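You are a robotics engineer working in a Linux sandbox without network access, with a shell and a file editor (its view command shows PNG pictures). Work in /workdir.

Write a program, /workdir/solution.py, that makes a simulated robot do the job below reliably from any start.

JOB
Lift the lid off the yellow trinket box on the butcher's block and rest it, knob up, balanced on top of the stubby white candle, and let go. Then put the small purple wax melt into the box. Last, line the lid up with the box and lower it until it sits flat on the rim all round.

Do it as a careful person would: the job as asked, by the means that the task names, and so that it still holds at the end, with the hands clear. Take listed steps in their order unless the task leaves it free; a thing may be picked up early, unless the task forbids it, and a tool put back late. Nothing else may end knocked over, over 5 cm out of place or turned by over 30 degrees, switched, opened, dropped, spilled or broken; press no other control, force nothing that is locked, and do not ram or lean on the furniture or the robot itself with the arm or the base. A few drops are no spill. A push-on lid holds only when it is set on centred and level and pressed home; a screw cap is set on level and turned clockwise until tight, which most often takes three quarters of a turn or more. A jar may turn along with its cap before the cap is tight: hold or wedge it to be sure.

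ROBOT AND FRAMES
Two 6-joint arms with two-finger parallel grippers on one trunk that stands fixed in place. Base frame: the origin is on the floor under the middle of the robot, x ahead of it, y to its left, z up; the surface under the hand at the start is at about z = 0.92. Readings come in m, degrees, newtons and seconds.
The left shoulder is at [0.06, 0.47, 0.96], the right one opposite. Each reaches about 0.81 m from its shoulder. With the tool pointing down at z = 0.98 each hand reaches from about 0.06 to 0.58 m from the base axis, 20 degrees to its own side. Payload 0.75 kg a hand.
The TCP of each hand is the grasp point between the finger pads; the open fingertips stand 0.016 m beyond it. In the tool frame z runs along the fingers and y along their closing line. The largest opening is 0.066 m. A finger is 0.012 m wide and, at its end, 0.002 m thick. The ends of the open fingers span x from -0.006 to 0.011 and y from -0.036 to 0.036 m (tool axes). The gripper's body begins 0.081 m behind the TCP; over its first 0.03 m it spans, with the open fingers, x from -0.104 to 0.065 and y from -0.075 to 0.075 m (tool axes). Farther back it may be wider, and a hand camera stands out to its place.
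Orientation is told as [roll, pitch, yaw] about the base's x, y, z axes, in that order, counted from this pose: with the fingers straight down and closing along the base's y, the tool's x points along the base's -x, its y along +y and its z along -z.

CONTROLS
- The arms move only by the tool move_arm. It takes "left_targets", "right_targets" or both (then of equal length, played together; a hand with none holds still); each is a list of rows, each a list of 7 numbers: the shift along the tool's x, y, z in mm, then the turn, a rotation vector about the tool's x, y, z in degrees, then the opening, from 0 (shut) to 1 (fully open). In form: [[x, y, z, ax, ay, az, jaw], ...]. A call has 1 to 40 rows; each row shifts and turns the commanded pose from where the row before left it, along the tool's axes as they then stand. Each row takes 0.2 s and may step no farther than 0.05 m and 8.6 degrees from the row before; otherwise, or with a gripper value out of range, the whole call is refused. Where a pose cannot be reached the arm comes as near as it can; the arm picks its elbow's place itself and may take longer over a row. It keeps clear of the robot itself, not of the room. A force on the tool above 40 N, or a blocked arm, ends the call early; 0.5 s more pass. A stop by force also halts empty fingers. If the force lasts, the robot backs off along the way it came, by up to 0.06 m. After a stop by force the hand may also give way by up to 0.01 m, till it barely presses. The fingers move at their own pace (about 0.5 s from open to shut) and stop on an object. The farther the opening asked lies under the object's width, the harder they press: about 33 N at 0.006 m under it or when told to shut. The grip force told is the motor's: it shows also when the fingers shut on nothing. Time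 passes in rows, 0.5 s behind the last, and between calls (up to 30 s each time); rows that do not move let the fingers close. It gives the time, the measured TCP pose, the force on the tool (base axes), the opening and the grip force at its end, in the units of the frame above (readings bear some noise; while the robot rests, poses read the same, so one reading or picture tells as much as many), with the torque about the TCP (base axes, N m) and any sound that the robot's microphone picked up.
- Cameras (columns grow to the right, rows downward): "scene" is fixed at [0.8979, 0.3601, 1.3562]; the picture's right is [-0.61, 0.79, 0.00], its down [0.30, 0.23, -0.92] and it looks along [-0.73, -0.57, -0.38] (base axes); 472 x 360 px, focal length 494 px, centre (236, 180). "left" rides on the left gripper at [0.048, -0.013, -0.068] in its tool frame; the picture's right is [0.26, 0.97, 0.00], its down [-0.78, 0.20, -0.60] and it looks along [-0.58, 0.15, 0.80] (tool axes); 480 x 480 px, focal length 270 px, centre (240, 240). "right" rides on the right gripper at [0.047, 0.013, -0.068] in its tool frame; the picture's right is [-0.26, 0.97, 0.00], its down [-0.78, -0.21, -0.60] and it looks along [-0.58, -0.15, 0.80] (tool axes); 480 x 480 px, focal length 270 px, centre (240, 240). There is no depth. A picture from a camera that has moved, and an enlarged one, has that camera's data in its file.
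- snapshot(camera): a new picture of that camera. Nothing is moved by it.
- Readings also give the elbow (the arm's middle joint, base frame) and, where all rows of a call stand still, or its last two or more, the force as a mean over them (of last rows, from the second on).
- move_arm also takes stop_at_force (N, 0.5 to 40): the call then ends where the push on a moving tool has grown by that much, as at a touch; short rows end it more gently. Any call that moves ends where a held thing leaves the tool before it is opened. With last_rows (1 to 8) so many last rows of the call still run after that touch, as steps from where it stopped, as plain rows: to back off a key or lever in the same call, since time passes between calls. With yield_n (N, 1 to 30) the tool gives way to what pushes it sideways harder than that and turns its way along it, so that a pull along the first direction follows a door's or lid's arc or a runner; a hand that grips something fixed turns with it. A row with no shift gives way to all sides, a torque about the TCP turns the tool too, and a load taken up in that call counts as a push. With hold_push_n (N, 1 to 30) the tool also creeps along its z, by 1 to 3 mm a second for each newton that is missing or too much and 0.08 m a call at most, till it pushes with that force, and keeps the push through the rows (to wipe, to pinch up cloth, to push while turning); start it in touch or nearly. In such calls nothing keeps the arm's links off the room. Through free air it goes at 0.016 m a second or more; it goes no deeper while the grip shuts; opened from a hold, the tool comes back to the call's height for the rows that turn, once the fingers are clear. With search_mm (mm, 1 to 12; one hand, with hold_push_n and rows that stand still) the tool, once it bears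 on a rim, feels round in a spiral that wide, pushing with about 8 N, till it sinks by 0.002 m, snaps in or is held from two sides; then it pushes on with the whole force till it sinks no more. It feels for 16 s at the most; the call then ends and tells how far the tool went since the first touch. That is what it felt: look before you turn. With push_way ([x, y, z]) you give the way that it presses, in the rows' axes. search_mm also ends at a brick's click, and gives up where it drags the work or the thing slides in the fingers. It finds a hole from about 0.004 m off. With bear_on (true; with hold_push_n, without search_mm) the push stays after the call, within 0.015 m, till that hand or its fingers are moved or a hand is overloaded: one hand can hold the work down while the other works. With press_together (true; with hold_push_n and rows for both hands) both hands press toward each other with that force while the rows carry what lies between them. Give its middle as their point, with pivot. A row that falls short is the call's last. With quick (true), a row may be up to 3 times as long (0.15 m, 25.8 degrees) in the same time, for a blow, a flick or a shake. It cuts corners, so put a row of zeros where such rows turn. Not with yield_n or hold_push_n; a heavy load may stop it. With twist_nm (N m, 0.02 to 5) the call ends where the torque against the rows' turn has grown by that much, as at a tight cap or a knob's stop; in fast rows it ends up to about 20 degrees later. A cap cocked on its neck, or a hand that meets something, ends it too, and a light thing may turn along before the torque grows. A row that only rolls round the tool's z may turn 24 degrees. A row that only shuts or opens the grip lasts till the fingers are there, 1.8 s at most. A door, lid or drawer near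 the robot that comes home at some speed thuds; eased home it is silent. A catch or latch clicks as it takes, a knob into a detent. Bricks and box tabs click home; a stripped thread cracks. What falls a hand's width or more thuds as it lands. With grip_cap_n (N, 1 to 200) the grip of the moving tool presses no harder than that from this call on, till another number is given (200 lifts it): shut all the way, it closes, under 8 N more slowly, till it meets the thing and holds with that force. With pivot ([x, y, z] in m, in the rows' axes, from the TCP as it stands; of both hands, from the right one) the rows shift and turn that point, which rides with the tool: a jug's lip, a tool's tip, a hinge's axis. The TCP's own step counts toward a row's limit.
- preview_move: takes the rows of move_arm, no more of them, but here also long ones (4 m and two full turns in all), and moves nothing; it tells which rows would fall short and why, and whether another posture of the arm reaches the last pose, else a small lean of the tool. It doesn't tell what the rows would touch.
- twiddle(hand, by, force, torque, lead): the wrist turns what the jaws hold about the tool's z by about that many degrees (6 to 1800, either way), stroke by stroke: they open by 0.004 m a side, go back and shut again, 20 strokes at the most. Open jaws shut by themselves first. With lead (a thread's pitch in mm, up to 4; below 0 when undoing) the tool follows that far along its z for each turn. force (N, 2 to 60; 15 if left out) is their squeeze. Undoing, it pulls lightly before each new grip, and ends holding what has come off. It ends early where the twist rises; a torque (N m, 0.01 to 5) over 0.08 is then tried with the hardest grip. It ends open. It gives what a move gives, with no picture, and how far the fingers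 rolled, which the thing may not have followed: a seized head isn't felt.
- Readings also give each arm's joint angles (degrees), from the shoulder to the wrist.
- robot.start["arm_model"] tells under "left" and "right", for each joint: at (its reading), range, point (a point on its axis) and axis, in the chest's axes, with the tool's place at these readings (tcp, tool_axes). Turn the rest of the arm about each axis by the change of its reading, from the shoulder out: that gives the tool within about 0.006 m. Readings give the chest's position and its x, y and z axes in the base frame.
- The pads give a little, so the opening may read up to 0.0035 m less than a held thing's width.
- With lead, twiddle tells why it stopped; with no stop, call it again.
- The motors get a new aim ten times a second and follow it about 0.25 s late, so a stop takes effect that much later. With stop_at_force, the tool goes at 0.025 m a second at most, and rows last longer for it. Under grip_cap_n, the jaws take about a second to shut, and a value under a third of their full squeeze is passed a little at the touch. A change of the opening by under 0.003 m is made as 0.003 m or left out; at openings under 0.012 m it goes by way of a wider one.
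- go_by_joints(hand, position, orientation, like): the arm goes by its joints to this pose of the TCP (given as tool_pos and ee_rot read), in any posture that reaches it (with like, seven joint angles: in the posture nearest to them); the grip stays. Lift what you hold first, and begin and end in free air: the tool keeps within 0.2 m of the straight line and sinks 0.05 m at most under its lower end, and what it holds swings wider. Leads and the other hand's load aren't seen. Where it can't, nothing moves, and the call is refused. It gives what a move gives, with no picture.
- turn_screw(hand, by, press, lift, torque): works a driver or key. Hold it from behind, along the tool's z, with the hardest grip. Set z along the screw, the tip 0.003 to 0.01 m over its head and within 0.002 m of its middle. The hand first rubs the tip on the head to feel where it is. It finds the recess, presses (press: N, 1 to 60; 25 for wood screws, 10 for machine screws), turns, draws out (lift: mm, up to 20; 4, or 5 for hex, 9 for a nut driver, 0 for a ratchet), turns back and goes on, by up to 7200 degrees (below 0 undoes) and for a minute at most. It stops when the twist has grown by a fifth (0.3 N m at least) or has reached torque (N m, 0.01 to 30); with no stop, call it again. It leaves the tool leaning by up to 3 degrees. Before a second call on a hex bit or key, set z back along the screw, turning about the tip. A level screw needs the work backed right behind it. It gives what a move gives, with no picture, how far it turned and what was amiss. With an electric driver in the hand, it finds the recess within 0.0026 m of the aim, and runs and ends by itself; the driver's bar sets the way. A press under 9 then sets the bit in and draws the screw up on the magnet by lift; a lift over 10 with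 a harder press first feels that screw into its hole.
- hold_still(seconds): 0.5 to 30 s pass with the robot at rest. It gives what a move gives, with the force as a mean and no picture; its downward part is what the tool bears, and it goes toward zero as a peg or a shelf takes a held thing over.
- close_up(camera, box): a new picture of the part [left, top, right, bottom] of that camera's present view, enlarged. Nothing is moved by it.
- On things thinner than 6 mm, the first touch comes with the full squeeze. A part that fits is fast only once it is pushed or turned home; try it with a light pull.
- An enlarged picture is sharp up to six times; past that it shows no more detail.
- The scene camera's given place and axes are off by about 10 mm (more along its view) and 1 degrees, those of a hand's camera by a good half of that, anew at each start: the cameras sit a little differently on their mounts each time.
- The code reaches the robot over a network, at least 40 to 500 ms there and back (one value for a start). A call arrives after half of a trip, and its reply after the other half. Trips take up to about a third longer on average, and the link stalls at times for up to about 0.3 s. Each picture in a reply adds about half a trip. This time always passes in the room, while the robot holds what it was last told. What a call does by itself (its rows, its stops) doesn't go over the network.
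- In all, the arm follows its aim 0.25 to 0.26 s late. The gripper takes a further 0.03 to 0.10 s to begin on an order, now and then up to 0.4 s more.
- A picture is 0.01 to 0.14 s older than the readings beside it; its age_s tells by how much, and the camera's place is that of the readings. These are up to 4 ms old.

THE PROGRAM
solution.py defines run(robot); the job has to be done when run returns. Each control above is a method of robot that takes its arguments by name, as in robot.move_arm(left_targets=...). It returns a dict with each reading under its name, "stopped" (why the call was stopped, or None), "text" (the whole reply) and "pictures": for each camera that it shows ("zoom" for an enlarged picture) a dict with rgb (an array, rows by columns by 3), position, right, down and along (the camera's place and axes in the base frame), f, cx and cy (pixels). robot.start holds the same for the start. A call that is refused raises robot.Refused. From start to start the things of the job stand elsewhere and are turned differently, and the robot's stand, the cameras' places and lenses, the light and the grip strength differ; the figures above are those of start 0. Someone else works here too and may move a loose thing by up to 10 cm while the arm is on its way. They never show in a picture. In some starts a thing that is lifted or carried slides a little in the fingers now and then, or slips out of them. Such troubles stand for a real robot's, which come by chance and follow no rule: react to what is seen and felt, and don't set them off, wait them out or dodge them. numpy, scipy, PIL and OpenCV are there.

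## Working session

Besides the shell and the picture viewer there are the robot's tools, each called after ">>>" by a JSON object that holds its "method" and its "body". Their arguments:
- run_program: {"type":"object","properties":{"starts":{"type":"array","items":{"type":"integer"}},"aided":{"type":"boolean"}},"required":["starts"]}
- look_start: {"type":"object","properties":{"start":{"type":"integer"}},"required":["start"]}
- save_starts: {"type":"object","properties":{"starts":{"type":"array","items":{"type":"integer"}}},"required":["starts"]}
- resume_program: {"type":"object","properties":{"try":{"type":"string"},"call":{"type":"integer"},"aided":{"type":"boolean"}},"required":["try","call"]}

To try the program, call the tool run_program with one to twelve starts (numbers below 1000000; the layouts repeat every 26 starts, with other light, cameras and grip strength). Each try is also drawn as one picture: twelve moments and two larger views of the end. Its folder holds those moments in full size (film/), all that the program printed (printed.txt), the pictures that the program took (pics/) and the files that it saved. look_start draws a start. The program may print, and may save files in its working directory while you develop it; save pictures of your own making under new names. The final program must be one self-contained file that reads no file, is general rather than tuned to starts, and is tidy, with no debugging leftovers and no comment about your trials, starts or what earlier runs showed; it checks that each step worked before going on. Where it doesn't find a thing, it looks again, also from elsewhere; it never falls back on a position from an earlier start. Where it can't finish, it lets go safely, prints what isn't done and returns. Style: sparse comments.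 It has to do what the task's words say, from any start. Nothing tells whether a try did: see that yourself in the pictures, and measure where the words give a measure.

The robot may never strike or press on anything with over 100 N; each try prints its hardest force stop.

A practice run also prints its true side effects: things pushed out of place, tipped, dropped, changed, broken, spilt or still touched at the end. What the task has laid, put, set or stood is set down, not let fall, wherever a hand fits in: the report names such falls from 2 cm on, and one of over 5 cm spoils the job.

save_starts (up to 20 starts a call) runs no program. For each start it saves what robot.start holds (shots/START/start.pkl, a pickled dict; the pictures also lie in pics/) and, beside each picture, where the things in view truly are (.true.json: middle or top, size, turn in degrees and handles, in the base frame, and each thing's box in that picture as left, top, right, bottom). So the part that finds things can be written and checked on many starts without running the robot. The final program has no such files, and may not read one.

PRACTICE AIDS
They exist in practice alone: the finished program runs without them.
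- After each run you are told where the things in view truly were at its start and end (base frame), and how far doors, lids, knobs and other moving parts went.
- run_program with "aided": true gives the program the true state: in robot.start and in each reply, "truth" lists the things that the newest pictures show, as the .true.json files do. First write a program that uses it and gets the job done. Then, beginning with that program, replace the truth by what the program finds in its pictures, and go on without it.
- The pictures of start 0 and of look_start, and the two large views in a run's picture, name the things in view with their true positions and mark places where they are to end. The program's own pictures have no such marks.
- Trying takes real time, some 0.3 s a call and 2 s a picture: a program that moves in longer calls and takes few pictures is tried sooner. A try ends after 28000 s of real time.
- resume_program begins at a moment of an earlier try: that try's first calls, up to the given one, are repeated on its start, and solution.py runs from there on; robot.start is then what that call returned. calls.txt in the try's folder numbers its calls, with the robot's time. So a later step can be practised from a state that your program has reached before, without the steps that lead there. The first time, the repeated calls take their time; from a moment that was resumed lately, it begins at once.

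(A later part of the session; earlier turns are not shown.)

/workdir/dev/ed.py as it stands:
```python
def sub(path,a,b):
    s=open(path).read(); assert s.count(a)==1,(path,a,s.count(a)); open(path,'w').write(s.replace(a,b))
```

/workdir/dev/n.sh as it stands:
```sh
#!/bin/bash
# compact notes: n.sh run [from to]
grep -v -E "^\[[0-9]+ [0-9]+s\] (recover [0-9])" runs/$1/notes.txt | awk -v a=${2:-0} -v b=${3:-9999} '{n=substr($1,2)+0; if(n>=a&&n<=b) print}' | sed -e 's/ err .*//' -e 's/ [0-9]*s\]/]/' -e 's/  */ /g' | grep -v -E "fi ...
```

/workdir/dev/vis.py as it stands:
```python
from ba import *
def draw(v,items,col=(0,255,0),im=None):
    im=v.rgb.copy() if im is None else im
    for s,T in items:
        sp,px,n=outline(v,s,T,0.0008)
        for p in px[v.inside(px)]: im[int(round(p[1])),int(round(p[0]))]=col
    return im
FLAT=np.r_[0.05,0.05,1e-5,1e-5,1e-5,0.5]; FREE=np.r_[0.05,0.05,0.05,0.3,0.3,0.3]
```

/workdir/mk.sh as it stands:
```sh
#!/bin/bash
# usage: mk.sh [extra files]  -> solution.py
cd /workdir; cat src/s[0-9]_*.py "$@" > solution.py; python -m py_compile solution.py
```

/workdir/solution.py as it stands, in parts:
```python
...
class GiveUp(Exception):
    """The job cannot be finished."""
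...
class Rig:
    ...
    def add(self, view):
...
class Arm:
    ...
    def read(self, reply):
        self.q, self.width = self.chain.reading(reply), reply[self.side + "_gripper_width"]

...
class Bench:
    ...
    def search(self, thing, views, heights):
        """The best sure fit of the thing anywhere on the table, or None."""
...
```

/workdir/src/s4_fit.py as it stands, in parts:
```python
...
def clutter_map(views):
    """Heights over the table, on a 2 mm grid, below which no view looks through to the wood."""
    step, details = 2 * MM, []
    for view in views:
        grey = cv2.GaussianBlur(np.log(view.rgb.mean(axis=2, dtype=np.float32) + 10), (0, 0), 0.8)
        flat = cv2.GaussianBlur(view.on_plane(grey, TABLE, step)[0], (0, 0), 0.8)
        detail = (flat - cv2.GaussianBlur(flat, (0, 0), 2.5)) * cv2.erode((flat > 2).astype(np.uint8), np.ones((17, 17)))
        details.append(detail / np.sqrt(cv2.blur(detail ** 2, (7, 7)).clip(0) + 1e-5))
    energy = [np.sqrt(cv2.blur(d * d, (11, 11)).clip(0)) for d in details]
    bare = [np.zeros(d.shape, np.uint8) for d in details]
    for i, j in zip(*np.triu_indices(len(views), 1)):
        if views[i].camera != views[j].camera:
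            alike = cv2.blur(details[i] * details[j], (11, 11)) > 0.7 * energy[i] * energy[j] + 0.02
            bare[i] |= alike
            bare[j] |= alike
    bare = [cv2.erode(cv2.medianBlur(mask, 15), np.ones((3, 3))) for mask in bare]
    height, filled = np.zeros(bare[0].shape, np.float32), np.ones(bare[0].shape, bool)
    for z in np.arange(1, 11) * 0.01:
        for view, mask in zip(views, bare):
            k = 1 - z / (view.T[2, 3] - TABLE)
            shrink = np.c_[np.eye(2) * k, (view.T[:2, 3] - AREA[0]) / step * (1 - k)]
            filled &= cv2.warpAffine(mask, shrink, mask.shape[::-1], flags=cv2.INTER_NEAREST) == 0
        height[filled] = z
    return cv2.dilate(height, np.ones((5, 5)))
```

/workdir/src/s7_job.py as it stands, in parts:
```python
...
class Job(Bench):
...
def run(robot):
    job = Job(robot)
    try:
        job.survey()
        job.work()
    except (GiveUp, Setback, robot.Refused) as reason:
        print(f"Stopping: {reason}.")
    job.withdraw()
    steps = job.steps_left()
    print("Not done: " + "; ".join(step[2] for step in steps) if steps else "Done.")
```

>>> {"method": "run_program", "body": {"starts": [82,83,84,85,86,87,88,89]}}

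```text
start 82: the program ran to its end; ended at 256 s after 166 calls; force stops 0; side effects: none; picture: runs/018_start82/film.png
truly, at the start (base frame, m): trinket box lid middle [0.54, 0.08, 0.972], turned 0.0 degrees; stubby candle middle [0.527, 0.328, 0.962], turned -25.0 degrees; lavender wax melt middle [0.349, -0.011, 0.927], turned 6.0 degrees; yellow trinket box middle [0.54, 0.08, 0.94], turned 0.0 degrees
truly, at the end (base frame, m): trinket box lid middle [0.542, 0.08, 0.972], turned 1.0 degrees; stubby candle middle [0.527, 0.328, 0.963], turned -25.0 degrees; yellow trinket box middle [0.54, 0.08, 0.94], turned 0.0 degrees
truly, parts that move: left block drawer slides from 0 (shut) to 343 (open) mm: 0 at the start, 0 to 0 on the way, 0 at the end
case ('wax melt', 1, 0.2) /workdir/runs/018_start82
Setback: test drop.
Done.

start 83: the program ran to its end; ended at 299 s after 168 calls; force stops 0; side effects: none; picture: runs/018_start83/film.png
truly, at the start (base frame, m): trinket box lid middle [0.54, 0.13, 0.972], turned 0.0 degrees; stubby candle middle [0.578, 0.224, 0.962], turned 97.0 degrees; lavender wax melt middle [0.352, -0.047, 0.927], turned 72.0 degrees; yellow trinket box middle [0.54, 0.13, 0.94], turned 0.0 degrees
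truly, at the end (base frame, m): trinket box lid middle [0.54, 0.129, 0.972], turned 0.0 degrees; stubby candle middle [0.578, 0.224, 0.963], turned 97.0 degrees; yellow trinket box middle [0.54, 0.13, 0.94], turned 0.0 degrees
truly, parts that move: left block drawer slides from 0 (shut) to 343 (open) mm: 0 at the start, 0 to 0 on the way, 0 at the end
case ('wax melt', 1, 0.35) /workdir/runs/018_start83
Setback: test drop.
Done.

start 84: the program ran to its end; ended at 293 s after 174 calls; force stops 0; side effects: none; picture: runs/018_start84/film.png
truly, at the start (base frame, m): trinket box lid middle [0.54, 0.08, 0.972], turned 0.0 degrees; stubby candle middle [0.611, 0.251, 0.962], turned -118.0 degrees; lavender wax melt middle [0.421, 0.041, 0.927], turned 73.0 degrees; yellow trinket box middle [0.54, 0.08, 0.94], turned 0.0 degrees
truly, at the end (base frame, m): trinket box lid middle [0.542, 0.079, 0.972], turned 0.0 degrees; stubby candle middle [0.611, 0.251, 0.963], turned -118.0 degrees; yellow trinket box middle [0.54, 0.08, 0.94], turned 0.0 degrees
truly, parts that move: left block drawer slides from 0 (shut) to 343 (open) mm: 0 at the start, 0 to 0 on the way, 0 at the end; scale cradle slides from -3 (shut) to 18 (open) mm: 0 at the start, 0 to 0 on the way, 0 at the end
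case ('lid', 2, 0.3) /workdir/runs/018_start84
Setback: test drop.
Done.

start 85: the program ran to its end; ended at 301 s after 173 calls; force stops 0; side effects: none; picture: runs/018_start85/film.png
truly, at the start (base frame, m): trinket box lid middle [0.49, 0.03, 0.972], turned 0.0 degrees; stubby candle middle [0.475, 0.232, 0.962], turned -46.0 degrees; lavender wax melt middle [0.359, -0.137, 0.927], turned -115.0 degrees; yellow trinket box middle [0.49, 0.03, 0.94], turned 0.0 degrees; dog figurine middle [0.684, 0.09, 0.966], turned 0.0 degrees
truly, at the end (base frame, m): trinket box lid middle [0.49, 0.029, 0.972], turned 1.0 degrees; stubby candle middle [0.475, 0.232, 0.963], turned -46.0 degrees; yellow trinket box middle [0.49, 0.029, 0.94], turned 0.0 degrees
truly, parts that move: left block drawer slides from 0 (shut) to 343 (open) mm: 0 at the start, 0 to 0 on the way, 0 at the end
case ('lid', 1, 0.4) /workdir/runs/018_start85
Setback: test drop.
Done.

start 86: the program ran to its end; ended at 213 s after 132 calls; force stops 0; side effects: none; picture: runs/018_start86/film.png
truly, at the start (base frame, m): trinket box lid middle [0.49, 0.03, 0.972], turned 0.0 degrees; stubby candle middle [0.497, 0.243, 0.962], turned 56.0 degrees; lavender wax melt middle [0.481, -0.147, 0.927], turned 81.0 degrees; yellow trinket box middle [0.49, 0.03, 0.94], turned 0.0 degrees
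truly, at the end (base frame, m): trinket box lid middle [0.487, 0.029, 0.972], turned 1.0 degrees; stubby candle middle [0.497, 0.243, 0.963], turned 56.0 degrees; yellow trinket box middle [0.488, 0.03, 0.94], turned 0.0 degrees
truly, parts that move: left block drawer slides from 0 (shut) to 343 (open) mm: 0 at the start, 0 to 0 on the way, 0 at the end
case ('lid', 2, 1) /workdir/runs/018_start86
Setback: test drop.
Done.

start 87: the program ran to its end; ended at 396 s after 230 calls; force stops 0; side effects: none; picture: runs/018_start87/film.png
truly, at the start (base frame, m): trinket box lid middle [0.54, 0.08, 0.972], turned 0.0 degrees; stubby candle middle [0.597, 0.277, 0.962], turned -108.0 degrees; lavender wax melt middle [0.36, -0.059, 0.927], turned 78.0 degrees; yellow trinket box middle [0.54, 0.08, 0.94], turned 0.0 degrees
truly, at the end (base frame, m): trinket box lid middle [0.538, 0.08, 0.972], turned 0.0 degrees; stubby candle middle [0.597, 0.277, 0.963], turned -108.0 degrees; yellow trinket box middle [0.54, 0.08, 0.94], turned 0.0 degrees
truly, parts that move: left block drawer slides from 0 (shut) to 343 (open) mm: 0 at the start, 0 to 0 on the way, 0 at the end
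case ('wax melt', 1, 0.42) /workdir/runs/018_start87
Setback: test drop.
Setback: not seen where it was expected: wax melt.
Done.

start 88: the program ran to its end; ended at 330 s after 183 calls; force stops 0; side effects: none; picture: runs/018_start88/film.png
truly, at the start (base frame, m): trinket box lid middle [0.49, -0.07, 0.972], turned 0.0 degrees; stubby candle middle [0.528, 0.208, 0.962], turned -126.0 degrees; lavender wax melt middle [0.347, -0.205, 0.927], turned -38.0 degrees; yellow trinket box middle [0.49, -0.07, 0.94], turned 0.0 degrees
truly, at the end (base frame, m): trinket box lid middle [0.489, -0.07, 0.972], turned 1.0 degrees; stubby candle middle [0.528, 0.208, 0.963], turned -126.0 degrees; yellow trinket box middle [0.49, -0.07, 0.94], turned 0.0 degrees
truly, parts that move: scale cradle slides from -3 (shut) to 18 (open) mm: 0 at the start, 0 to 0 on the way, 0 at the end
case ('lid', 1, 0.3) /workdir/runs/018_start88
Setback: test drop.
Setback: not seen where it was expected: lid.
Done.

start 89: the program ran to its end; ended at 267 s after 164 calls; force stops 0; side effects: none; picture: runs/018_start89/film.png
truly, at the start (base frame, m): trinket box lid middle [0.49, 0.03, 0.972], turned 0.0 degrees; stubby candle middle [0.457, 0.284, 0.962], turned -1.0 degrees; lavender wax melt middle [0.496, -0.093, 0.927], turned -64.0 degrees; yellow trinket box middle [0.49, 0.03, 0.94], turned 0.0 degrees; dog figurine middle [0.684, 0.09, 0.966], turned 0.0 degrees
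truly, at the end (base frame, m): trinket box lid middle [0.49, 0.03, 0.972], turned 0.0 degrees; stubby candle middle [0.457, 0.284, 0.963], turned -1.0 degrees; yellow trinket box middle [0.489, 0.03, 0.94], turned 0.0 degrees
truly, parts that move: left block drawer slides from 0 (shut) to 343 (open) mm: 0 at the start, 0 to 0 on the way, 0 at the end
case ('lid', 2, 0.4) /workdir/runs/018_start89
Setback: test drop.
Done.
```

```bash
cd /workdir; for s in 82 83 84 85 87 88 89; do echo "== $s"; dev/n.sh 018_start$s | grep -A400 DROP | grep -E "DROP|search|raised|choose" | cut -c1-130 | head -7; done; dev/n.sh 018_start88 59 85 | cut -c1-140
```

```text
== 82
[80] DROP at (392.4 7.0 983.4) yaw -2.1 tilt 1.9
[82] place raised Setback('test drop')
[93] search 0.2s wax melt q 0.97 cov 68 (392.8 4.5 919.7) yaw -0.0 tilt 0.0
[93] choose 0.5s wax melt left c5.8 L30 h-6>-31 to (550.2 70.3 927.9) yaw -10.7 tilt 10.0
[126] choose 0.4s lid left c3.6 L40 h-14>9 to (543.5 78.1 955.0) yaw -0.3 tilt 0.0
== 83
[81] DROP at (425.1 19.0 981.7) yaw -7.6 tilt 7.7
[83] place raised Setback('test drop')
[94] search 0.2s wax melt q 0.98 cov 75 (424.5 18.3 919.9) yaw -0.0 tilt 0.0
[94] choose 0.9s wax melt left c13.8 L15 h6>-45 to (546.6 128.7 930.7) yaw -36.8 tilt 20.0
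[131] choose 0.3s lid left c3.7 L35 h-19>20 to (542.1 128.7 955.0) yaw -0.1 tilt 0.0
== 84
[125] DROP at (583.8 176.6 1033.1) yaw -0.3 tilt 0.2
[127] place raised Setback('test drop')
[137] search 0.7s lid q 0.82 cov 100 (583.2 176.5 920.2) yaw -1.9 tilt 0.3
[137] choose 0.3s lid left c5.2 L40 h12>24 to (541.0 74.6 955.0) yaw -0.6 tilt 0.0
== 85
[49] DROP at (486.2 108.9 1028.5) yaw 5.4 tilt 0.9
[51] place raised Setback('test drop')
[61] search 0.6s lid q 0.98 cov 130 (481.1 119.3 920.1) yaw 174.9 tilt 0.1
[61] choose 7.9s lid left c21.4 L20 h-10>-0 to (476.3 232.5 1005.0) yaw -165.1 tilt 0.0
[96] choose 0.6s wax melt left c12.6 L40 h4>-16 to (523.7 23.4 930.7) yaw -1.7 tilt 20.0
[135] choose 0.3s lid left c3.1 L40 h-0>1 to (490.8 29.6 955.0) yaw -179.6 tilt 0.0
== 87
[87] DROP at (453.1 1.4 980.5) yaw -4.4 tilt 4.6
[89] place raised Setback('test drop')
[100] search 0.2s wax melt q 0.97 cov 64 (453.0 -1.0 919.9) yaw -0.0 tilt 0.0
[100] choose 0.4s wax melt left c7.0 L35 h5>-31 to (556.4 68.5 927.9) yaw -25.9 tilt 10.0
[105] pick raised Setback('not seen where it was expected: wax melt')
[114] search 0.2s wax melt q 0.98 cov 70 (518.3 -13.6 920.0) yaw 0.0 tilt 0.0
[114] choose 14.1s wax melt right c15.6 L35 h0>-1 to (320.0 0.0 920.0) yaw 15.0 tilt 0.0
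== 88
[50] DROP at (510.8 8.4 1029.5) yaw 0.3 tilt 0.7
[52] place raised Setback('test drop')
[63] search 0.6s lid q 0.98 cov 104 (509.2 13.8 920.2) yaw -1.1 tilt 0.3
[63] choose 5.1s lid left c20.2 L40 h14>-31 to (537.1 207.9 1005.0) yaw -30.0 tilt 0.0
[68] pick raised Setback('not seen where it was expected: lid')
[77] search 0.7s lid q 0.98 cov 117 (581.9 33.8 920.2) yaw 0.3 tilt 0.5
[77] choose 5.3s lid left c22.8 L46 h10>-16 to (537.1 207.9 1005.0) yaw -15.0 tilt 0.0
== 89
[115] DROP at (473.4 149.1 1024.6) yaw 7.7 tilt 0.5
[117] place raised Setback('test drop')
[128] search 0.7s lid q 0.92 cov 134 (475.5 149.9 920.3) yaw 9.6 tilt 0.2
[128] choose 0.4s lid left c4.0 L35 h-13>-14 to (488.2 30.4 955.0) yaw -0.1 tilt 0.0
[63] fit box q 0.82 cov 135 n3 (499.2 -69.8 920.0) yaw -0.1 tilt 0.0 d (-0.1 0.3 0.0) (0.0 -0.0 -0.1)
[63] fit candle q 0.88 cov 12 n3 (536.7 207.6 920.0) yaw -0.0 tilt 0.0 d (-0.4 -0.3 0.0) (0.0 0.0 0.0)
[63] search 0.6s lid q 0.98 cov 104 (509.2 13.8 920.2) yaw -1.1 tilt 0.3
[63] choose 5.1s lid left c20.2 L40 h14>-31 to (537.1 207.9 1005.0) yaw -30.0 tilt 0.0
[68] fit box q 0.90 cov 34 n3 (499.3 -69.5 920.0) yaw -0.1 tilt 0.0 d (-0.0 0.6 0.0) (0.0 0.0 -0.2)
[68] fit candle q 0.83 cov 7 n3 (536.6 207.6 920.0) yaw -0.0 tilt 0.0 d (-0.5 -0.2 -0.0) (0.0 0.0 0.0)
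[68] fit lid q 0.09 cov 100 n3 (509.5 14.1 919.5) yaw -0.7 tilt 1.5 d (0.4 0.3 -0.7) (1.0 -0.8 0.3)
[68] pick raised Setback('not seen where it was expected: lid')
[77] fit box q 0.96 cov 138 n3 (498.9 -69.8 920.0) yaw -0.1 tilt 0.0 d (-0.4 0.3 0.0) (-0.0 -0.0 -0.1)
[77] fit candle q 0.92 cov 21 n3 (536.5 207.7 920.0) yaw -0.0 tilt 0.0 d (-0.6 -0.2 0.0) (0.0 0.0 0.0)
[77] search 0.7s lid q 0.98 cov 117 (581.9 33.8 920.2) yaw 0.3 tilt 0.5
[77] choose 5.3s lid left c22.8 L46 h10>-16 to (537.1 207.9 1005.0) yaw -15.0 tilt 0.0
[82] fit box q 0.86 cov 25 n3 (499.4 -69.9 920.0) yaw -0.0 tilt 0.0 d (0.0 0.2 0.0) (0.0 -0.0 -0.0)
[82] fit candle q 0.80 cov 6 n3 (536.3 207.6 920.0) yaw -0.0 tilt 0.0 d (-0.8 -0.2 0.0) (0.0 0.0 0.0)
[82] fit lid q 0.99 cov 117 n3 (582.0 34.0 920.3) yaw -0.3 tilt 0.2 d (0.1 0.1 0.2) (0.2 0.3 -0.5)
```

```bash
cd /workdir && for r in runs/01[2-8]_*; do grep -E "choose.* lid " $r/notes.txt | sed -e 's/.*yaw //' -e 's/ tilt.*//' | awk -v r=$r '{a=a" "$1; if($1>50||$1<-50)f=1} END{if(f)print r,a}'; done; python -m pyflakes solution.py 2>&1 | head; awk 'length>120{print FILENAME": "FNR": "length}' src/s[0-9]_*.py; cat runs/018_start85/calls.txt | tail -3
```

```text
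runs/012_start25  59.7 -0.6
runs/014_start51  59.5 -0.5
runs/017_start80  -15.0 -179.9
runs/018_start85  14.9 -165.1 -179.6
python3.13: No module named pyflakes
src/s4_fit.py: 161: 121
171 294.2 s move_arm
172 297.6 s move_arm
173 300.9 s move_arm
```

```bash
cd /workdir && python - <<'E'
import sys; sys.path.insert(0,'dev')
from ed import sub
sub('src/s4_fit.py',"""        detail = (flat - cv2.GaussianBlur(flat, (0, 0), 2.5)) * cv2.erode((flat > 2).astype(np.uint8), np.ones((17, 17)))
""","""        inside = cv2.erode((flat > 2).astype(np.uint8), np.ones((17, 17)))
        detail = (flat - cv2.GaussianBlur(flat, (0, 0), 2.5)) * inside
""")
sub('src/s7_job.py',"    except (GiveUp, Setback, robot.Refused) as reason:","    except (GiveUp, Setback, robot.Refused, np.linalg.LinAlgError, cv2.error) as reason:")
E
./mk.sh; cat > dev/unused.py <<'E'
import ast,collections
t=ast.parse(open('solution.py').read()); use=collections.Counter(); defs=set()
for n in ast.walk(t):
    if isinstance(n,ast.Name): (use.update([n.id]) if isinstance(n.ctx,ast.Load) else defs.add(n.id))
    elif isinstance(n,ast.Attribute): (use.update([n.attr]) if isinstance(n.ctx,ast.Load) else defs.add(n.attr))
    elif isinstance(n,(ast.FunctionDef,ast.ClassDef)): defs.add(n.name)
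    elif isinstance(n,ast.alias): defs.add(n.asname or n.name)
    elif isinstance(n,ast.arg): defs.add(n.arg)
print(sorted(d for d in defs if not use[d]))
E
python dev/unused.py; wc solution.py
cat > src/quit.py <<'E'


# ---- dev only: give up while holding something
import os, re
_n = int(re.search(r'start(\d+)', os.getcwd())[1])
_place = Job.place
_count = [0]
def _quitting(self, arm, site):
    _count[0] += 1
    if _count[0] == _n % 3 + 1:
        raise GiveUp('test')
    _place(self, arm, site)
Job.place = _quitting
E
./mk.sh src/wrap.py src/quit.py
```

```text
['_', 'run']
 1351  7802 62470 solution.py
```

>>> {"method": "run_program", "body": {"starts": [90,91,92]}}

```text
start 90: the program ran to its end; ended at 129 s after 67 calls; force stops 0; side effects: none; picture: runs/019_start90/film.png
truly, at the start (base frame, m): trinket box lid middle [0.49, 0.13, 0.972], turned 0.0 degrees; stubby candle middle [0.601, 0.269, 0.962], turned 106.0 degrees; lavender wax melt middle [0.278, -0.044, 0.927], turned 22.0 degrees; yellow trinket box middle [0.49, 0.13, 0.94], turned 0.0 degrees; dog figurine middle [0.684, 0.19, 0.966], turned 0.0 degrees
truly, at the end (base frame, m): trinket box lid middle [0.406, 0.002, 0.937], turned 0.0 degrees; stubby candle middle [0.601, 0.269, 0.962], turned 106.0 degrees; lavender wax melt middle [0.278, -0.044, 0.927], turned 22.0 degrees; yellow trinket box middle [0.49, 0.13, 0.94], turned 0.0 degrees
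truly, parts that move: left block drawer slides from 0 (shut) to 343 (open) mm: 0 at the start, 0 to 0 on the way, 0 at the end
Stopping: test.
Not done: rest the lid on the candle; put the wax melt into the box; close the box with its lid

start 91: the program ran to its end; ended at 169 s after 104 calls; force stops 0; side effects: none; picture: runs/019_start91/film.png
truly, at the start (base frame, m): trinket box lid middle [0.49, 0.03, 0.972], turned 0.0 degrees; stubby candle middle [0.594, 0.161, 0.962], turned -41.0 degrees; lavender wax melt middle [0.419, -0.081, 0.927], turned -62.0 degrees; yellow trinket box middle [0.49, 0.03, 0.94], turned 0.0 degrees
truly, at the end (base frame, m): trinket box lid middle [0.595, 0.161, 1.022], turned -31.0 degrees; stubby candle middle [0.594, 0.161, 0.963], turned -41.0 degrees; lavender wax melt middle [0.318, -0.002, 0.927], turned -63.0 degrees; yellow trinket box middle [0.49, 0.03, 0.94], turned 0.0 degrees
truly, parts that move: left block drawer slides from 0 (shut) to 343 (open) mm: 0 at the start, 0 to 0 on the way, 0 at the end; espresso mode dial turns from 0 (shut) to 120 (open) degrees: 0 at the start, 0 to 0 on the way, 0 at the end; scale cradle slides from -3 (shut) to 18 (open) mm: 0 at the start, 0 to 0 on the way, 0 at the end; group lock lever turns from 0 (shut) to 80 (open) degrees: 0.3 at the start, 0.3 to 0.3 on the way, 0.3 at the end
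Stopping: test.
Not done: put the wax melt into the box; close the box with its lid

start 92: the program ran to its end; ended at 204 s after 133 calls; force stops 0; side effects: none; picture: runs/019_start92/film.png
truly, at the start (base frame, m): trinket box lid middle [0.54, 0.13, 0.972], turned 0.0 degrees; stubby candle middle [0.449, 0.364, 0.962], turned 13.0 degrees; lavender wax melt middle [0.355, -0.038, 0.927], turned 26.0 degrees; yellow trinket box middle [0.54, 0.13, 0.94], turned 0.0 degrees
truly, at the end (base frame, m): trinket box lid middle [0.398, 0.039, 0.937], turned 0.0 degrees; stubby candle middle [0.449, 0.364, 0.963], turned 13.0 degrees; lavender wax melt middle [0.553, 0.124, 0.932], turned 16.0 degrees; yellow trinket box middle [0.54, 0.13, 0.94], turned 0.0 degrees
truly, parts that move: left block drawer slides from 0 (shut) to 343 (open) mm: 0 at the start, 0 to 0 on the way, 0 at the end
Stopping: test.
Not done: close the box with its lid
```

```bash
cd /workdir; rm -rf src_v3; cp -r src src_v3; ./mk.sh src/wrap.py
```

```text
(no output)
```

>>> {"method": "run_program", "body": {"starts": [93,94,95,96,97,98,99,100,101,102,103,104]}}

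```text
start 93: the program ran to its end; ended at 220 s after 135 calls; force stops 0; side effects: none; picture: runs/020_start93/film.png
truly, at the start (base frame, m): trinket box lid middle [0.49, 0.03, 0.972], turned 0.0 degrees; stubby candle middle [0.479, 0.264, 0.962], turned 98.0 degrees; lavender wax melt middle [0.478, -0.081, 0.927], turned 106.0 degrees; yellow trinket box middle [0.49, 0.03, 0.94], turned 0.0 degrees; dog figurine middle [0.684, 0.09, 0.966], turned 0.0 degrees
truly, at the end (base frame, m): trinket box lid middle [0.491, 0.03, 0.972], turned 0.0 degrees; stubby candle middle [0.479, 0.264, 0.963], turned 98.0 degrees; yellow trinket box middle [0.49, 0.03, 0.94], turned 0.0 degrees
truly, parts that move: left block drawer slides from 0 (shut) to 343 (open) mm: 0 at the start, 0 to 0 on the way, 0 at the end
Done.

start 94: the program ran to its end; ended at 257 s after 159 calls; force stops 0; side effects: none; picture: runs/020_start94/film.png
truly, at the start (base frame, m): trinket box lid middle [0.49, 0.08, 0.972], turned 0.0 degrees; stubby candle middle [0.387, 0.191, 0.962], turned -79.0 degrees; lavender wax melt middle [0.343, 0.022, 0.927], turned 54.0 degrees; yellow trinket box middle [0.49, 0.08, 0.94], turned 0.0 degrees; dog figurine middle [0.684, 0.14, 0.966], turned 0.0 degrees
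truly, at the end (base frame, m): trinket box lid middle [0.49, 0.079, 0.972], turned 1.0 degrees; stubby candle middle [0.387, 0.191, 0.963], turned -79.0 degrees; yellow trinket box middle [0.49, 0.08, 0.94], turned 0.0 degrees
truly, parts that move: left block drawer slides from 0 (shut) to 343 (open) mm: 0 at the start, 0 to 0 on the way, 0 at the end
Setback: not seen where it was expected: wax melt.
Done.

start 95: the program ran to its end; ended at 210 s after 140 calls; force stops 0; side effects: none; picture: runs/020_start95/film.png
truly, at the start (base frame, m): trinket box lid middle [0.49, 0.03, 0.972], turned 0.0 degrees; stubby candle middle [0.592, 0.109, 0.962], turned 180.0 degrees; lavender wax melt middle [0.346, -0.131, 0.927], turned -101.0 degrees; yellow trinket box middle [0.49, 0.03, 0.94], turned 0.0 degrees
truly, at the end (base frame, m): trinket box lid middle [0.489, 0.029, 0.972], turned 0.0 degrees; stubby candle middle [0.592, 0.109, 0.963], turned 180.0 degrees; yellow trinket box middle [0.489, 0.03, 0.94], turned 0.0 degrees
truly, parts that move: left block drawer slides from 0 (shut) to 343 (open) mm: 0 at the start, 0 to 0 on the way, 0 at the end; espresso mode dial turns from 0 (shut) to 120 (open) degrees: 0 at the start, 0 to 0 on the way, 0 at the end; group lock lever turns from 0 (shut) to 80 (open) degrees: 0.3 at the start, 0.3 to 0.3 on the way, 0.3 at the end; scale needle turns from -80 (shut) to 420 (open) degrees: 0 at the start, 0 to 0 on the way, 0 at the end
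Done.

start 96: the program ran to its end; ended at 344 s after 177 calls; force stops 0; side effects: none; picture: runs/020_start96/film.png
truly, at the start (base frame, m): trinket box lid middle [0.49, 0.08, 0.972], turned 0.0 degrees; stubby candle middle [0.492, 0.197, 0.962], turned 78.0 degrees; lavender wax melt middle [0.316, 0.018, 0.927], turned -142.0 degrees; yellow trinket box middle [0.49, 0.08, 0.94], turned 0.0 degrees; dog figurine middle [0.684, 0.14, 0.966], turned 0.0 degrees
truly, at the end (base frame, m): trinket box lid middle [0.492, 0.079, 0.972], turned 0.0 degrees; stubby candle middle [0.492, 0.197, 0.963], turned 78.0 degrees; yellow trinket box middle [0.49, 0.08, 0.94], turned 0.0 degrees
truly, parts that move: left block drawer slides from 0 (shut) to 343 (open) mm: 0 at the start, 0 to 0 on the way, 0 at the end
Done.

start 97: the program ran to its end; ended at 210 s after 140 calls; force stops 0; side effects: none; picture: runs/020_start97/film.png
truly, at the start (base frame, m): trinket box lid middle [0.49, 0.08, 0.972], turned 0.0 degrees; stubby candle middle [0.576, 0.229, 0.962], turned 32.0 degrees; lavender wax melt middle [0.311, 0.118, 0.927], turned -114.0 degrees; yellow trinket box middle [0.49, 0.08, 0.94], turned 0.0 degrees
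truly, at the end (base frame, m): trinket box lid middle [0.49, 0.079, 0.972], turned 1.0 degrees; stubby candle middle [0.576, 0.229, 0.963], turned 32.0 degrees; yellow trinket box middle [0.49, 0.08, 0.94], turned 0.0 degrees
truly, parts that move: left block drawer slides from 0 (shut) to 343 (open) mm: 0 at the start, 0 to 0 on the way, 0 at the end; espresso mode dial turns from 0 (shut) to 120 (open) degrees: 0 at the start, 0 to 0 on the way, 0 at the end; scale cradle slides from -3 (shut) to 18 (open) mm: 0 at the start, 0 to 0 on the way, 0 at the end
Done.

start 98: the program ran to its end; ended at 218 s after 134 calls; force stops 0; side effects: none; picture: runs/020_start98/film.png
truly, at the start (base frame, m): trinket box lid middle [0.54, 0.08, 0.972], turned 0.0 degrees; stubby candle middle [0.435, 0.207, 0.962], turned -35.0 degrees; lavender wax melt middle [0.415, -0.103, 0.927], turned 9.0 degrees; yellow trinket box middle [0.54, 0.08, 0.94], turned 0.0 degrees
truly, at the end (base frame, m): trinket box lid middle [0.539, 0.08, 0.972], turned 1.0 degrees; stubby candle middle [0.435, 0.207, 0.963], turned -35.0 degrees; yellow trinket box middle [0.54, 0.08, 0.94], turned 0.0 degrees
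truly, parts that move: left block drawer slides from 0 (shut) to 343 (open) mm: 0 at the start, 0 to 0 on the way, 0 at the end
Done.

start 99: the program ran to its end; ended at 214 s after 152 calls; force stops 0; side effects: none; picture: runs/020_start99/film.png
truly, at the start (base frame, m): trinket box lid middle [0.49, 0.13, 0.972], turned 0.0 degrees; stubby candle middle [0.523, 0.319, 0.962], turned -84.0 degrees; lavender wax melt middle [0.44, 0.012, 0.927], turned 162.0 degrees; yellow trinket box middle [0.49, 0.13, 0.94], turned 0.0 degrees; dog figurine middle [0.684, 0.19, 0.966], turned 0.0 degrees
truly, at the end (base frame, m): trinket box lid middle [0.491, 0.131, 0.972], turned 0.0 degrees; stubby candle middle [0.523, 0.319, 0.963], turned -84.0 degrees; yellow trinket box middle [0.49, 0.13, 0.94], turned 0.0 degrees
truly, parts that move: left block drawer slides from 0 (shut) to 343 (open) mm: 0 at the start, 0 to 0 on the way, 0 at the end
Setback: not seen where it was expected: wax melt.
Done.

start 100: the program ran to its end; ended at 196 s after 141 calls; force stops 0; side effects: none; picture: runs/020_start100/film.png
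truly, at the start (base frame, m): trinket box lid middle [0.49, -0.07, 0.972], turned 0.0 degrees; stubby candle middle [0.434, 0.092, 0.962], turned 112.0 degrees; lavender wax melt middle [0.343, -0.08, 0.927], turned 130.0 degrees; yellow trinket box middle [0.49, -0.07, 0.94], turned 0.0 degrees; dog figurine middle [0.684, -0.01, 0.966], turned 0.0 degrees
truly, at the end (base frame, m): trinket box lid middle [0.489, -0.07, 0.972], turned 0.0 degrees; stubby candle middle [0.434, 0.092, 0.963], turned 112.0 degrees; yellow trinket box middle [0.49, -0.07, 0.94], turned 0.0 degrees
Done.

start 101: the program ran to its end; ended at 244 s after 154 calls; force stops 0; side effects: none; picture: runs/020_start101/film.png
truly, at the start (base frame, m): trinket box lid middle [0.49, -0.07, 0.972], turned 0.0 degrees; stubby candle middle [0.432, 0.207, 0.962], turned -97.0 degrees; lavender wax melt middle [0.511, -0.148, 0.927], turned 169.0 degrees; yellow trinket box middle [0.49, -0.07, 0.94], turned 0.0 degrees
truly, at the end (base frame, m): trinket box lid middle [0.48, -0.008, 0.972], turned 2.0 degrees; stubby candle middle [0.432, 0.207, 0.963], turned -97.0 degrees; yellow trinket box middle [0.48, -0.007, 0.94], turned 1.0 degrees
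Setback: not seen where it was expected: box.
Done.

start 102: the program ran to its end; ended at 213 s after 137 calls; force stops 0; side effects: none; picture: runs/020_start102/film.png
truly, at the start (base frame, m): trinket box lid middle [0.54, -0.12, 0.972], turned 0.0 degrees; stubby candle middle [0.475, 0.056, 0.962], turned -37.0 degrees; lavender wax melt middle [0.338, -0.128, 0.927], turned -140.0 degrees; yellow trinket box middle [0.54, -0.12, 0.94], turned 0.0 degrees
truly, at the end (base frame, m): trinket box lid middle [0.541, -0.12, 0.972], turned -1.0 degrees; stubby candle middle [0.475, 0.056, 0.963], turned -37.0 degrees; yellow trinket box middle [0.54, -0.12, 0.94], turned 0.0 degrees
Done.

start 103: the program ran to its end; ended at 232 s after 139 calls; force stops 0; side effects: none; picture: runs/020_start103/film.png
truly, at the start (base frame, m): trinket box lid middle [0.54, 0.08, 0.972], turned 0.0 degrees; stubby candle middle [0.427, 0.149, 0.962], turned 108.0 degrees; lavender wax melt middle [0.369, 0.023, 0.927], turned 54.0 degrees; yellow trinket box middle [0.54, 0.08, 0.94], turned 0.0 degrees
truly, at the end (base frame, m): trinket box lid middle [0.539, 0.08, 0.972], turned 0.0 degrees; stubby candle middle [0.427, 0.149, 0.963], turned 108.0 degrees; yellow trinket box middle [0.54, 0.08, 0.94], turned 0.0 degrees
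truly, parts that move: left block drawer slides from 0 (shut) to 343 (open) mm: 0 at the start, 0 to 0 on the way, 0 at the end
Done.

start 104: the program ran to its end; ended at 217 s after 150 calls; force stops 0; side effects: none; picture: runs/020_start104/film.png
truly, at the start (base frame, m): trinket box lid middle [0.54, -0.12, 0.972], turned 0.0 degrees; stubby candle middle [0.385, 0.004, 0.962], turned 115.0 degrees; lavender wax melt middle [0.355, -0.094, 0.927], turned 100.0 degrees; yellow trinket box middle [0.54, -0.12, 0.94], turned 0.0 degrees
truly, at the end (base frame, m): trinket box lid middle [0.541, -0.122, 0.972], turned 1.0 degrees; stubby candle middle [0.385, 0.004, 0.963], turned 115.0 degrees; lavender wax melt middle [0.557, -0.113, 0.932], turned 110.0 degrees; yellow trinket box middle [0.54, -0.12, 0.94], turned 0.0 degrees
Setback: not seen where it was expected: wax melt.
Done.
```

```bash
cd /workdir && dev/n.sh 020_start101 | grep -E "choose|raised|search|RESULT|fit box" | cut -c1-150; echo; dev/n.sh 020_start96 | grep -E "choose|raised|search|RESULT" | cut -c1-170;  echo; dev/n.sh 020_start104 | tail -22 | cut -c1-150
```

```text
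[31] search 1.5s closed box q 0.98 cov 666 (492.4 -69.6 920.0) yaw 0.2 tilt 0.0
[31] search 0.9s candle q 0.99 cov 333 (432.9 207.8 920.0) yaw -0.0 tilt 0.0
[31] search 0.6s wax melt q 0.87 cov 103 (513.6 -147.8 920.2) yaw -0.0 tilt 0.0
[31] choose 4.8s lid left c18.7 L50 h7>5 to (432.9 207.8 1005.0) yaw 15.2 tilt 0.0
[36] fit box q 0.96 cov 38 n3 (491.9 -69.7 920.0) yaw 0.6 tilt 0.0 d (-0.4 -0.1 0.0) (-0.0 0.0 0.5)
[68] fit box q 0.84 cov 9 n3 (492.6 -72.1 920.0) yaw 0.3 tilt 0.0 d (0.2 -2.5 0.0) (0.0 0.0 0.1)
[68] place 2.9s RESULT lid on candle (-0.7 -2.0 85.0) yaw 14.6 tilt 0.2
[68] choose 0.3s wax melt right c3.8 L25 h25>38 to (504.7 -65.0 927.9) yaw 20.6 tilt 10.0
[73] fit box q 0.16 cov 35 n2 (490.8 -72.4 920.0) yaw -0.4 tilt 0.0 d (-1.6 -2.9 -0.0) (0.0 -0.0 -0.6)
[73] pick raised Setback('not seen where it was expected: box')
[83] search 0.3s box q 0.96 cov 127 (483.3 -6.8 920.0) yaw 1.4 tilt 0.0
[83] choose 0.5s wax melt right c6.3 L30 h-5>33 to (487.1 -0.4 927.9) yaw 51.7 tilt 10.0
[88] fit box q 0.93 cov 35 n3 (483.5 -6.4 920.0) yaw 1.5 tilt 0.0 d (0.3 0.4 -0.0) (-0.0 0.0 0.1)
[102] fit box q 0.92 cov 23 n2 (483.5 -6.8 920.0) yaw 1.4 tilt 0.0 d (0.2 0.0 0.0) (-0.0 0.0 -0.0)
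[109] fit box q 0.97 cov 63 n3 (483.3 -6.1 920.0) yaw 1.1 tilt 0.0 d (-0.2 0.7 -0.0) (-0.0 0.0 -0.3)
[117] fit box q 0.90 cov 70 n3 (481.1 -6.5 920.0) yaw 1.0 tilt 0.0 d (-2.2 -0.4 -0.0) (-0.0 0.0 -0.1)
[117] place 4.1s RESULT lid on candle (-0.7 -2.0 85.0) yaw 14.6 tilt 0.2; wax melt on box (4.6 8.5 5.1) yaw 50.3 tilt 0.0
[117] choose 0.4s lid left c3.5 L40 h5>5 to (481.1 -6.5 955.0) yaw 1.0 tilt 0.0
[123] fit box q 0.89 cov 14 n3 (479.0 -5.5 920.0) yaw 1.6 tilt 0.0 d (-2.0 1.0 -0.0) (-0.0 0.0 0.6)
[136] fit box q 0.95 cov 53 n3 (481.1 -7.0 920.0) yaw 2.0 tilt 0.0 d (0.0 -0.5 -0.0) (0.0 0.0 1.0)
[142] fit box q 0.96 cov 53 n3 (480.9 -7.2 920.0) yaw 2.1 tilt 0.0 d (-0.2 -0.2 -0.0) (0.0 0.0 0.1)
[151] fit box q 0.89 cov 25 n3 (481.1 -7.8 920.0) yaw 1.4 tilt 0.0 d (0.2 -0.6 0.0) (-0.0 -0.0 -0.7)
[151] place 5.3s RESULT lid on box (0.5 -0.6 35.2) yaw 0.7 tilt 0.2; wax melt on box (4.6 8.5 5.1) yaw 50.3 tilt 0.0

[31] search 1.8s closed box q 0.99 cov 724 (488.9 85.3 920.0) yaw 0.1 tilt 0.0
[31] search 1.0s candle q 1.00 cov 495 (490.3 202.4 920.0) yaw -0.0 tilt 0.0
[31] search 0.7s wax melt q 0.94 cov 150 (315.2 22.8 919.9) yaw -0.0 tilt 0.0
[31] choose 15.0s lid left c21.3 L30 h12>-13 to (490.3 202.4 1005.0) yaw -14.9 tilt 0.0
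[68] place 3.8s RESULT lid on candle (-0.7 0.0 85.2) yaw -15.0 tilt 0.3
[68] choose 0.8s wax melt left c8.7 L10 h0>-37 to (483.3 84.7 927.9) yaw -20.3 tilt 10.0
[102] place 4.9s RESULT lid on candle (-0.7 0.0 85.2) yaw -15.0 tilt 0.3; wax melt on box (-6.6 -1.7 5.0) yaw -20.2 tilt 0.0
[102] choose 0.3s lid left c2.7 L30 h-13>12 to (488.4 84.9 955.0) yaw 0.2 tilt 0.0
[137] place 5.8s RESULT wax melt on box (-6.6 -1.7 5.0) yaw -20.2 tilt 0.0
[137] choose 0.3s lid left c2.4 L30 h-3>-2 to (488.4 84.5 955.0) yaw 0.5 tilt 0.0
[174] place 6.2s RESULT lid on box (1.9 -0.6 35.2) yaw 0.0 tilt 0.1; wax melt on box (-6.6 -1.7 5.0) yaw -20.2 tilt 0.0

[112] fit box q 0.74 cov 83 n3 (533.2 -116.6 920.0) yaw 0.2 tilt 0.0 d (0.1 0.4 0.0) (0.0 -0.0 -0.4)
[112] fit wax melt q 0.91 cov 31 n3 (549.9 -109.2 925.0) yaw 11.0 tilt 0.0 d (-0.7 0.6 0.0) (0.0 0.0 0.0)
[112] place 3.2s RESULT lid on candle (0.1 0.3 85.2) yaw 0.4 tilt 0.1; wax melt on box (16.8 7.3 5.0) yaw 10.8 tilt 0.0
[112] choose 0.3s lid right c2.8 L35 h-11>9 to (533.2 -116.6 955.0) yaw 0.2 tilt 0.0
[118] fit box q 0.50 cov 5 n3 (533.2 -116.4 920.0) yaw 0.1 tilt 0.0 d (0.0 0.2 -0.0) (0.0 0.0 -0.2)
[118] fit candle q 0.84 cov 44 n3 (377.1 6.4 920.0) yaw 0.0 tilt 0.0 d (0.1 0.4 0.0) (0.0 0.0 0.0)
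[118] fit lid q 0.95 cov 82 n3 (377.3 6.7 1005.3) yaw 0.4 tilt 0.2 d (0.2 0.3 0.1) (-0.1 0.1 0.0)
[123] lower 0.0s off (-0.1 -0.2 0.8)(0.2 0.1 -0.1)
[124] fit lid q 0.89 cov 13 n1 (376.1 6.6 1005.6) yaw 0.6 tilt 0.2 d (-1.2 -0.1 0.3) (0.3 -0.3 0.2)
[126] set_jaws 0.0s right to 0: 16.7 at (375.4 4.4 1046.4)
[127] pick 1.5s width 16.7
[132] fit box q 0.59 cov 54 n3 (533.0 -117.4 920.0) yaw 0.8 tilt 0.0 d (-0.2 -0.8 0.0) (0.0 -0.0 0.6)
[132] fit lid* q 0.83 cov 55 n3 (534.8 -117.2 983.0) yaw -0.0 tilt 0.2 d (0.3 0.4 -0.5) (-0.3 0.0 -0.1)
[137] lower 0.0s off (0.2 -0.0 -1.3)(0.1 0.2 -0.0)
[140] fit box q 0.55 cov 52 n3 (533.2 -118.1 920.0) yaw 1.1 tilt 0.0 d (0.1 -0.7 0.0) (0.0 -0.0 0.4)
[140] fit lid* q 0.88 cov 45 n3 (533.3 -116.9 961.9) yaw 0.6 tilt 0.4 d (0.2 0.5 0.2) (0.2 0.1 -0.1)
[140] lower 0.0s off (0.3 1.0 0.9)(0.2 0.3 -0.5)
[141] touch_down 0.0s off (0.5 -0.5 0.3)(0.1 -0.2 0.0)
[143] set_jaws 0.0s right to 36: 35.6 at (531.6 -121.1 996.9)
[147] fit box q 0.53 cov 41 n3 (533.3 -118.5 920.0) yaw 1.0 tilt 0.0 d (0.1 -0.4 0.0) (0.0 -0.0 -0.2)
[147] fit lid q 0.85 cov 84 n3 (534.2 -118.2 955.4) yaw 1.4 tilt 0.2 d (0.4 0.2 0.4) (0.2 -0.1 0.3)
[147] place 4.1s RESULT lid on box (0.9 0.3 35.4) yaw 0.5 tilt 0.2; wax melt on box (16.8 7.3 5.0) yaw 10.8 tilt 0.0
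```

View /workdir/runs/020_start101/film.png

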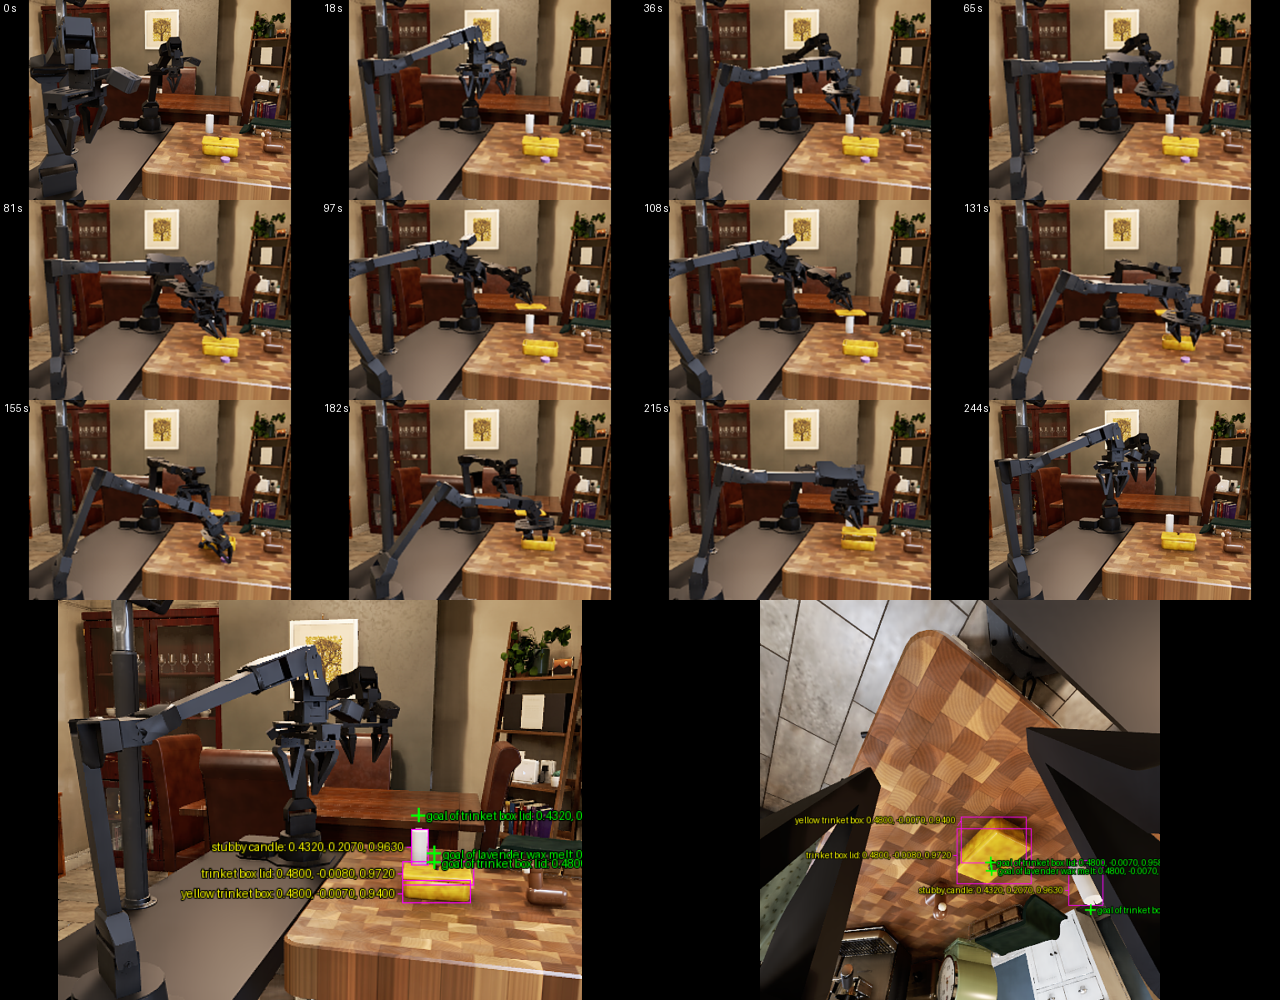

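```bash
cd /workdir && dev/n.sh 020_start96 113 175 | grep -v -E "candle" | cut -c1-150; python dev/replay.py runs/020_start104 132 147
```

```text
[114] lower 0.0s off (0.1 0.5 -0.6)(0.0 0.1 0.2)
[115] fit lid q 0.86 cov 10 n1 (488.6 202.0 1005.1) yaw -15.2 tilt 0.2 d (-0.6 -0.0 -0.0) (0.0 0.2 -0.0)
[117] set_jaws 0.0s left to 0: 16.8 at (487.5 204.0 1044.8)
[118] pick 1.7s width 16.8
[123] fit box q 0.96 cov 50 n3 (488.4 84.6 920.0) yaw 0.3 tilt 0.0 d (0.0 -0.3 -0.0) (-0.0 -0.0 0.1)
[123] fit lid* q 0.94 cov 55 n3 (488.0 85.0 978.3) yaw -0.1 tilt 0.3 d (-0.0 -0.3 -0.6) (-0.2 -0.4 -0.2)
[127] lower 0.0s off (-1.1 0.2 -1.2)(0.3 0.3 0.0)
[130] fit box q 0.96 cov 47 n3 (488.4 84.6 920.0) yaw 0.4 tilt 0.0 d (-0.0 0.0 -0.0) (-0.0 0.0 0.2)
[130] fit lid* q 0.90 cov 45 n3 (487.1 85.0 962.5) yaw 0.3 tilt 0.2 d (-0.0 -0.1 0.7) (-0.2 -0.2 0.0)
[130] lower 0.0s off (-1.2 0.3 1.5)(0.1 0.2 -0.1)
[131] touch_down 0.0s off (1.6 -1.6 0.3)(0.0 -0.1 -0.0)
[133] set_jaws 0.0s left to 36: 35.8 at (490.2 82.9 999.8)
[137] fit box q 0.96 cov 43 n3 (488.4 84.5 920.0) yaw 0.5 tilt 0.0 d (0.0 -0.1 -0.0) (-0.0 0.0 0.1)
[137] fit lid q 0.98 cov 84 n3 (491.8 81.5 955.2) yaw 0.3 tilt 0.2 d (1.8 -1.4 0.2) (-0.0 -0.2 -0.1)
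[137] place 5.8s RESULT wax melt on box (-6.6 -1.7 5.0) yaw -20.2 tilt 0.0
[137] choose 0.3s lid left c2.4 L30 h-3>-2 to (488.4 84.5 955.0) yaw 0.5 tilt 0.0
[143] fit box q 0.97 cov 57 n3 (488.3 84.3 920.0) yaw 0.7 tilt 0.0 d (-0.1 -0.2 -0.0) (-0.0 0.0 0.2)
[143] fit lid q 0.97 cov 75 n3 (491.9 81.5 955.3) yaw 0.3 tilt 0.1 d (0.1 -0.1 0.0) (0.0 0.1 0.0)
[147] lower 0.0s off (0.1 0.2 -0.2)(-0.3 -0.2 0.2)
[148] fit lid q 0.87 cov 10 n1 (491.1 81.7 955.3) yaw 0.3 tilt 0.1 d (-0.8 0.2 0.0) (0.0 0.0 0.0)
[150] set_jaws 0.0s left to 0: 16.8 at (490.6 83.5 994.3)
[151] pick 2.3s width 16.8
[157] fit box q 0.97 cov 66 n3 (488.6 84.5 920.0) yaw 0.6 tilt 0.0 d (0.1 0.0 -0.0) (-0.0 0.0 0.1)
[157] fit lid* q 0.95 cov 47 n3 (489.0 82.4 980.9) yaw 0.7 tilt 0.1 d (0.4 -0.9 -0.1) (-0.2 -0.3 0.3)
[162] lower 0.0s off (-0.7 0.3 0.9)(-0.0 0.3 0.2)
[165] fit box q 0.97 cov 57 n3 (488.6 84.6 920.0) yaw 0.5 tilt 0.0 d (0.0 0.1 -0.0) (-0.0 0.0 -0.1)
[165] fit lid* q 0.93 cov 45 n3 (488.0 84.8 963.8) yaw 0.8 tilt 0.2 d (0.3 0.0 -0.1) (0.0 -0.0 -0.1)
[167] lower 0.0s off (-0.1 1.2 -0.2)(0.1 0.3 -0.3)
[168] touch_down 0.0s off (1.3 -0.9 0.3)(0.0 -0.1 0.2)
[170] set_jaws 0.0s left to 36: 35.8 at (488.9 85.9 995.0)
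[174] fit box q 0.95 cov 35 n3 (488.5 84.4 920.0) yaw 0.4 tilt 0.0 d (-0.1 -0.2 0.0) (-0.0 0.0 -0.1)
[174] fit lid q 0.97 cov 80 n3 (490.4 83.8 955.2) yaw 0.4 tilt 0.1 d (0.4 0.1 0.2) (-0.0 -0.1 -0.2)
[174] place 6.2s RESULT lid on box (1.9 -0.6 35.2) yaw 0.0 tilt 0.1; wax melt on box (-6.6 -1.7 5.0) yaw -20.2 tilt 0.0
```

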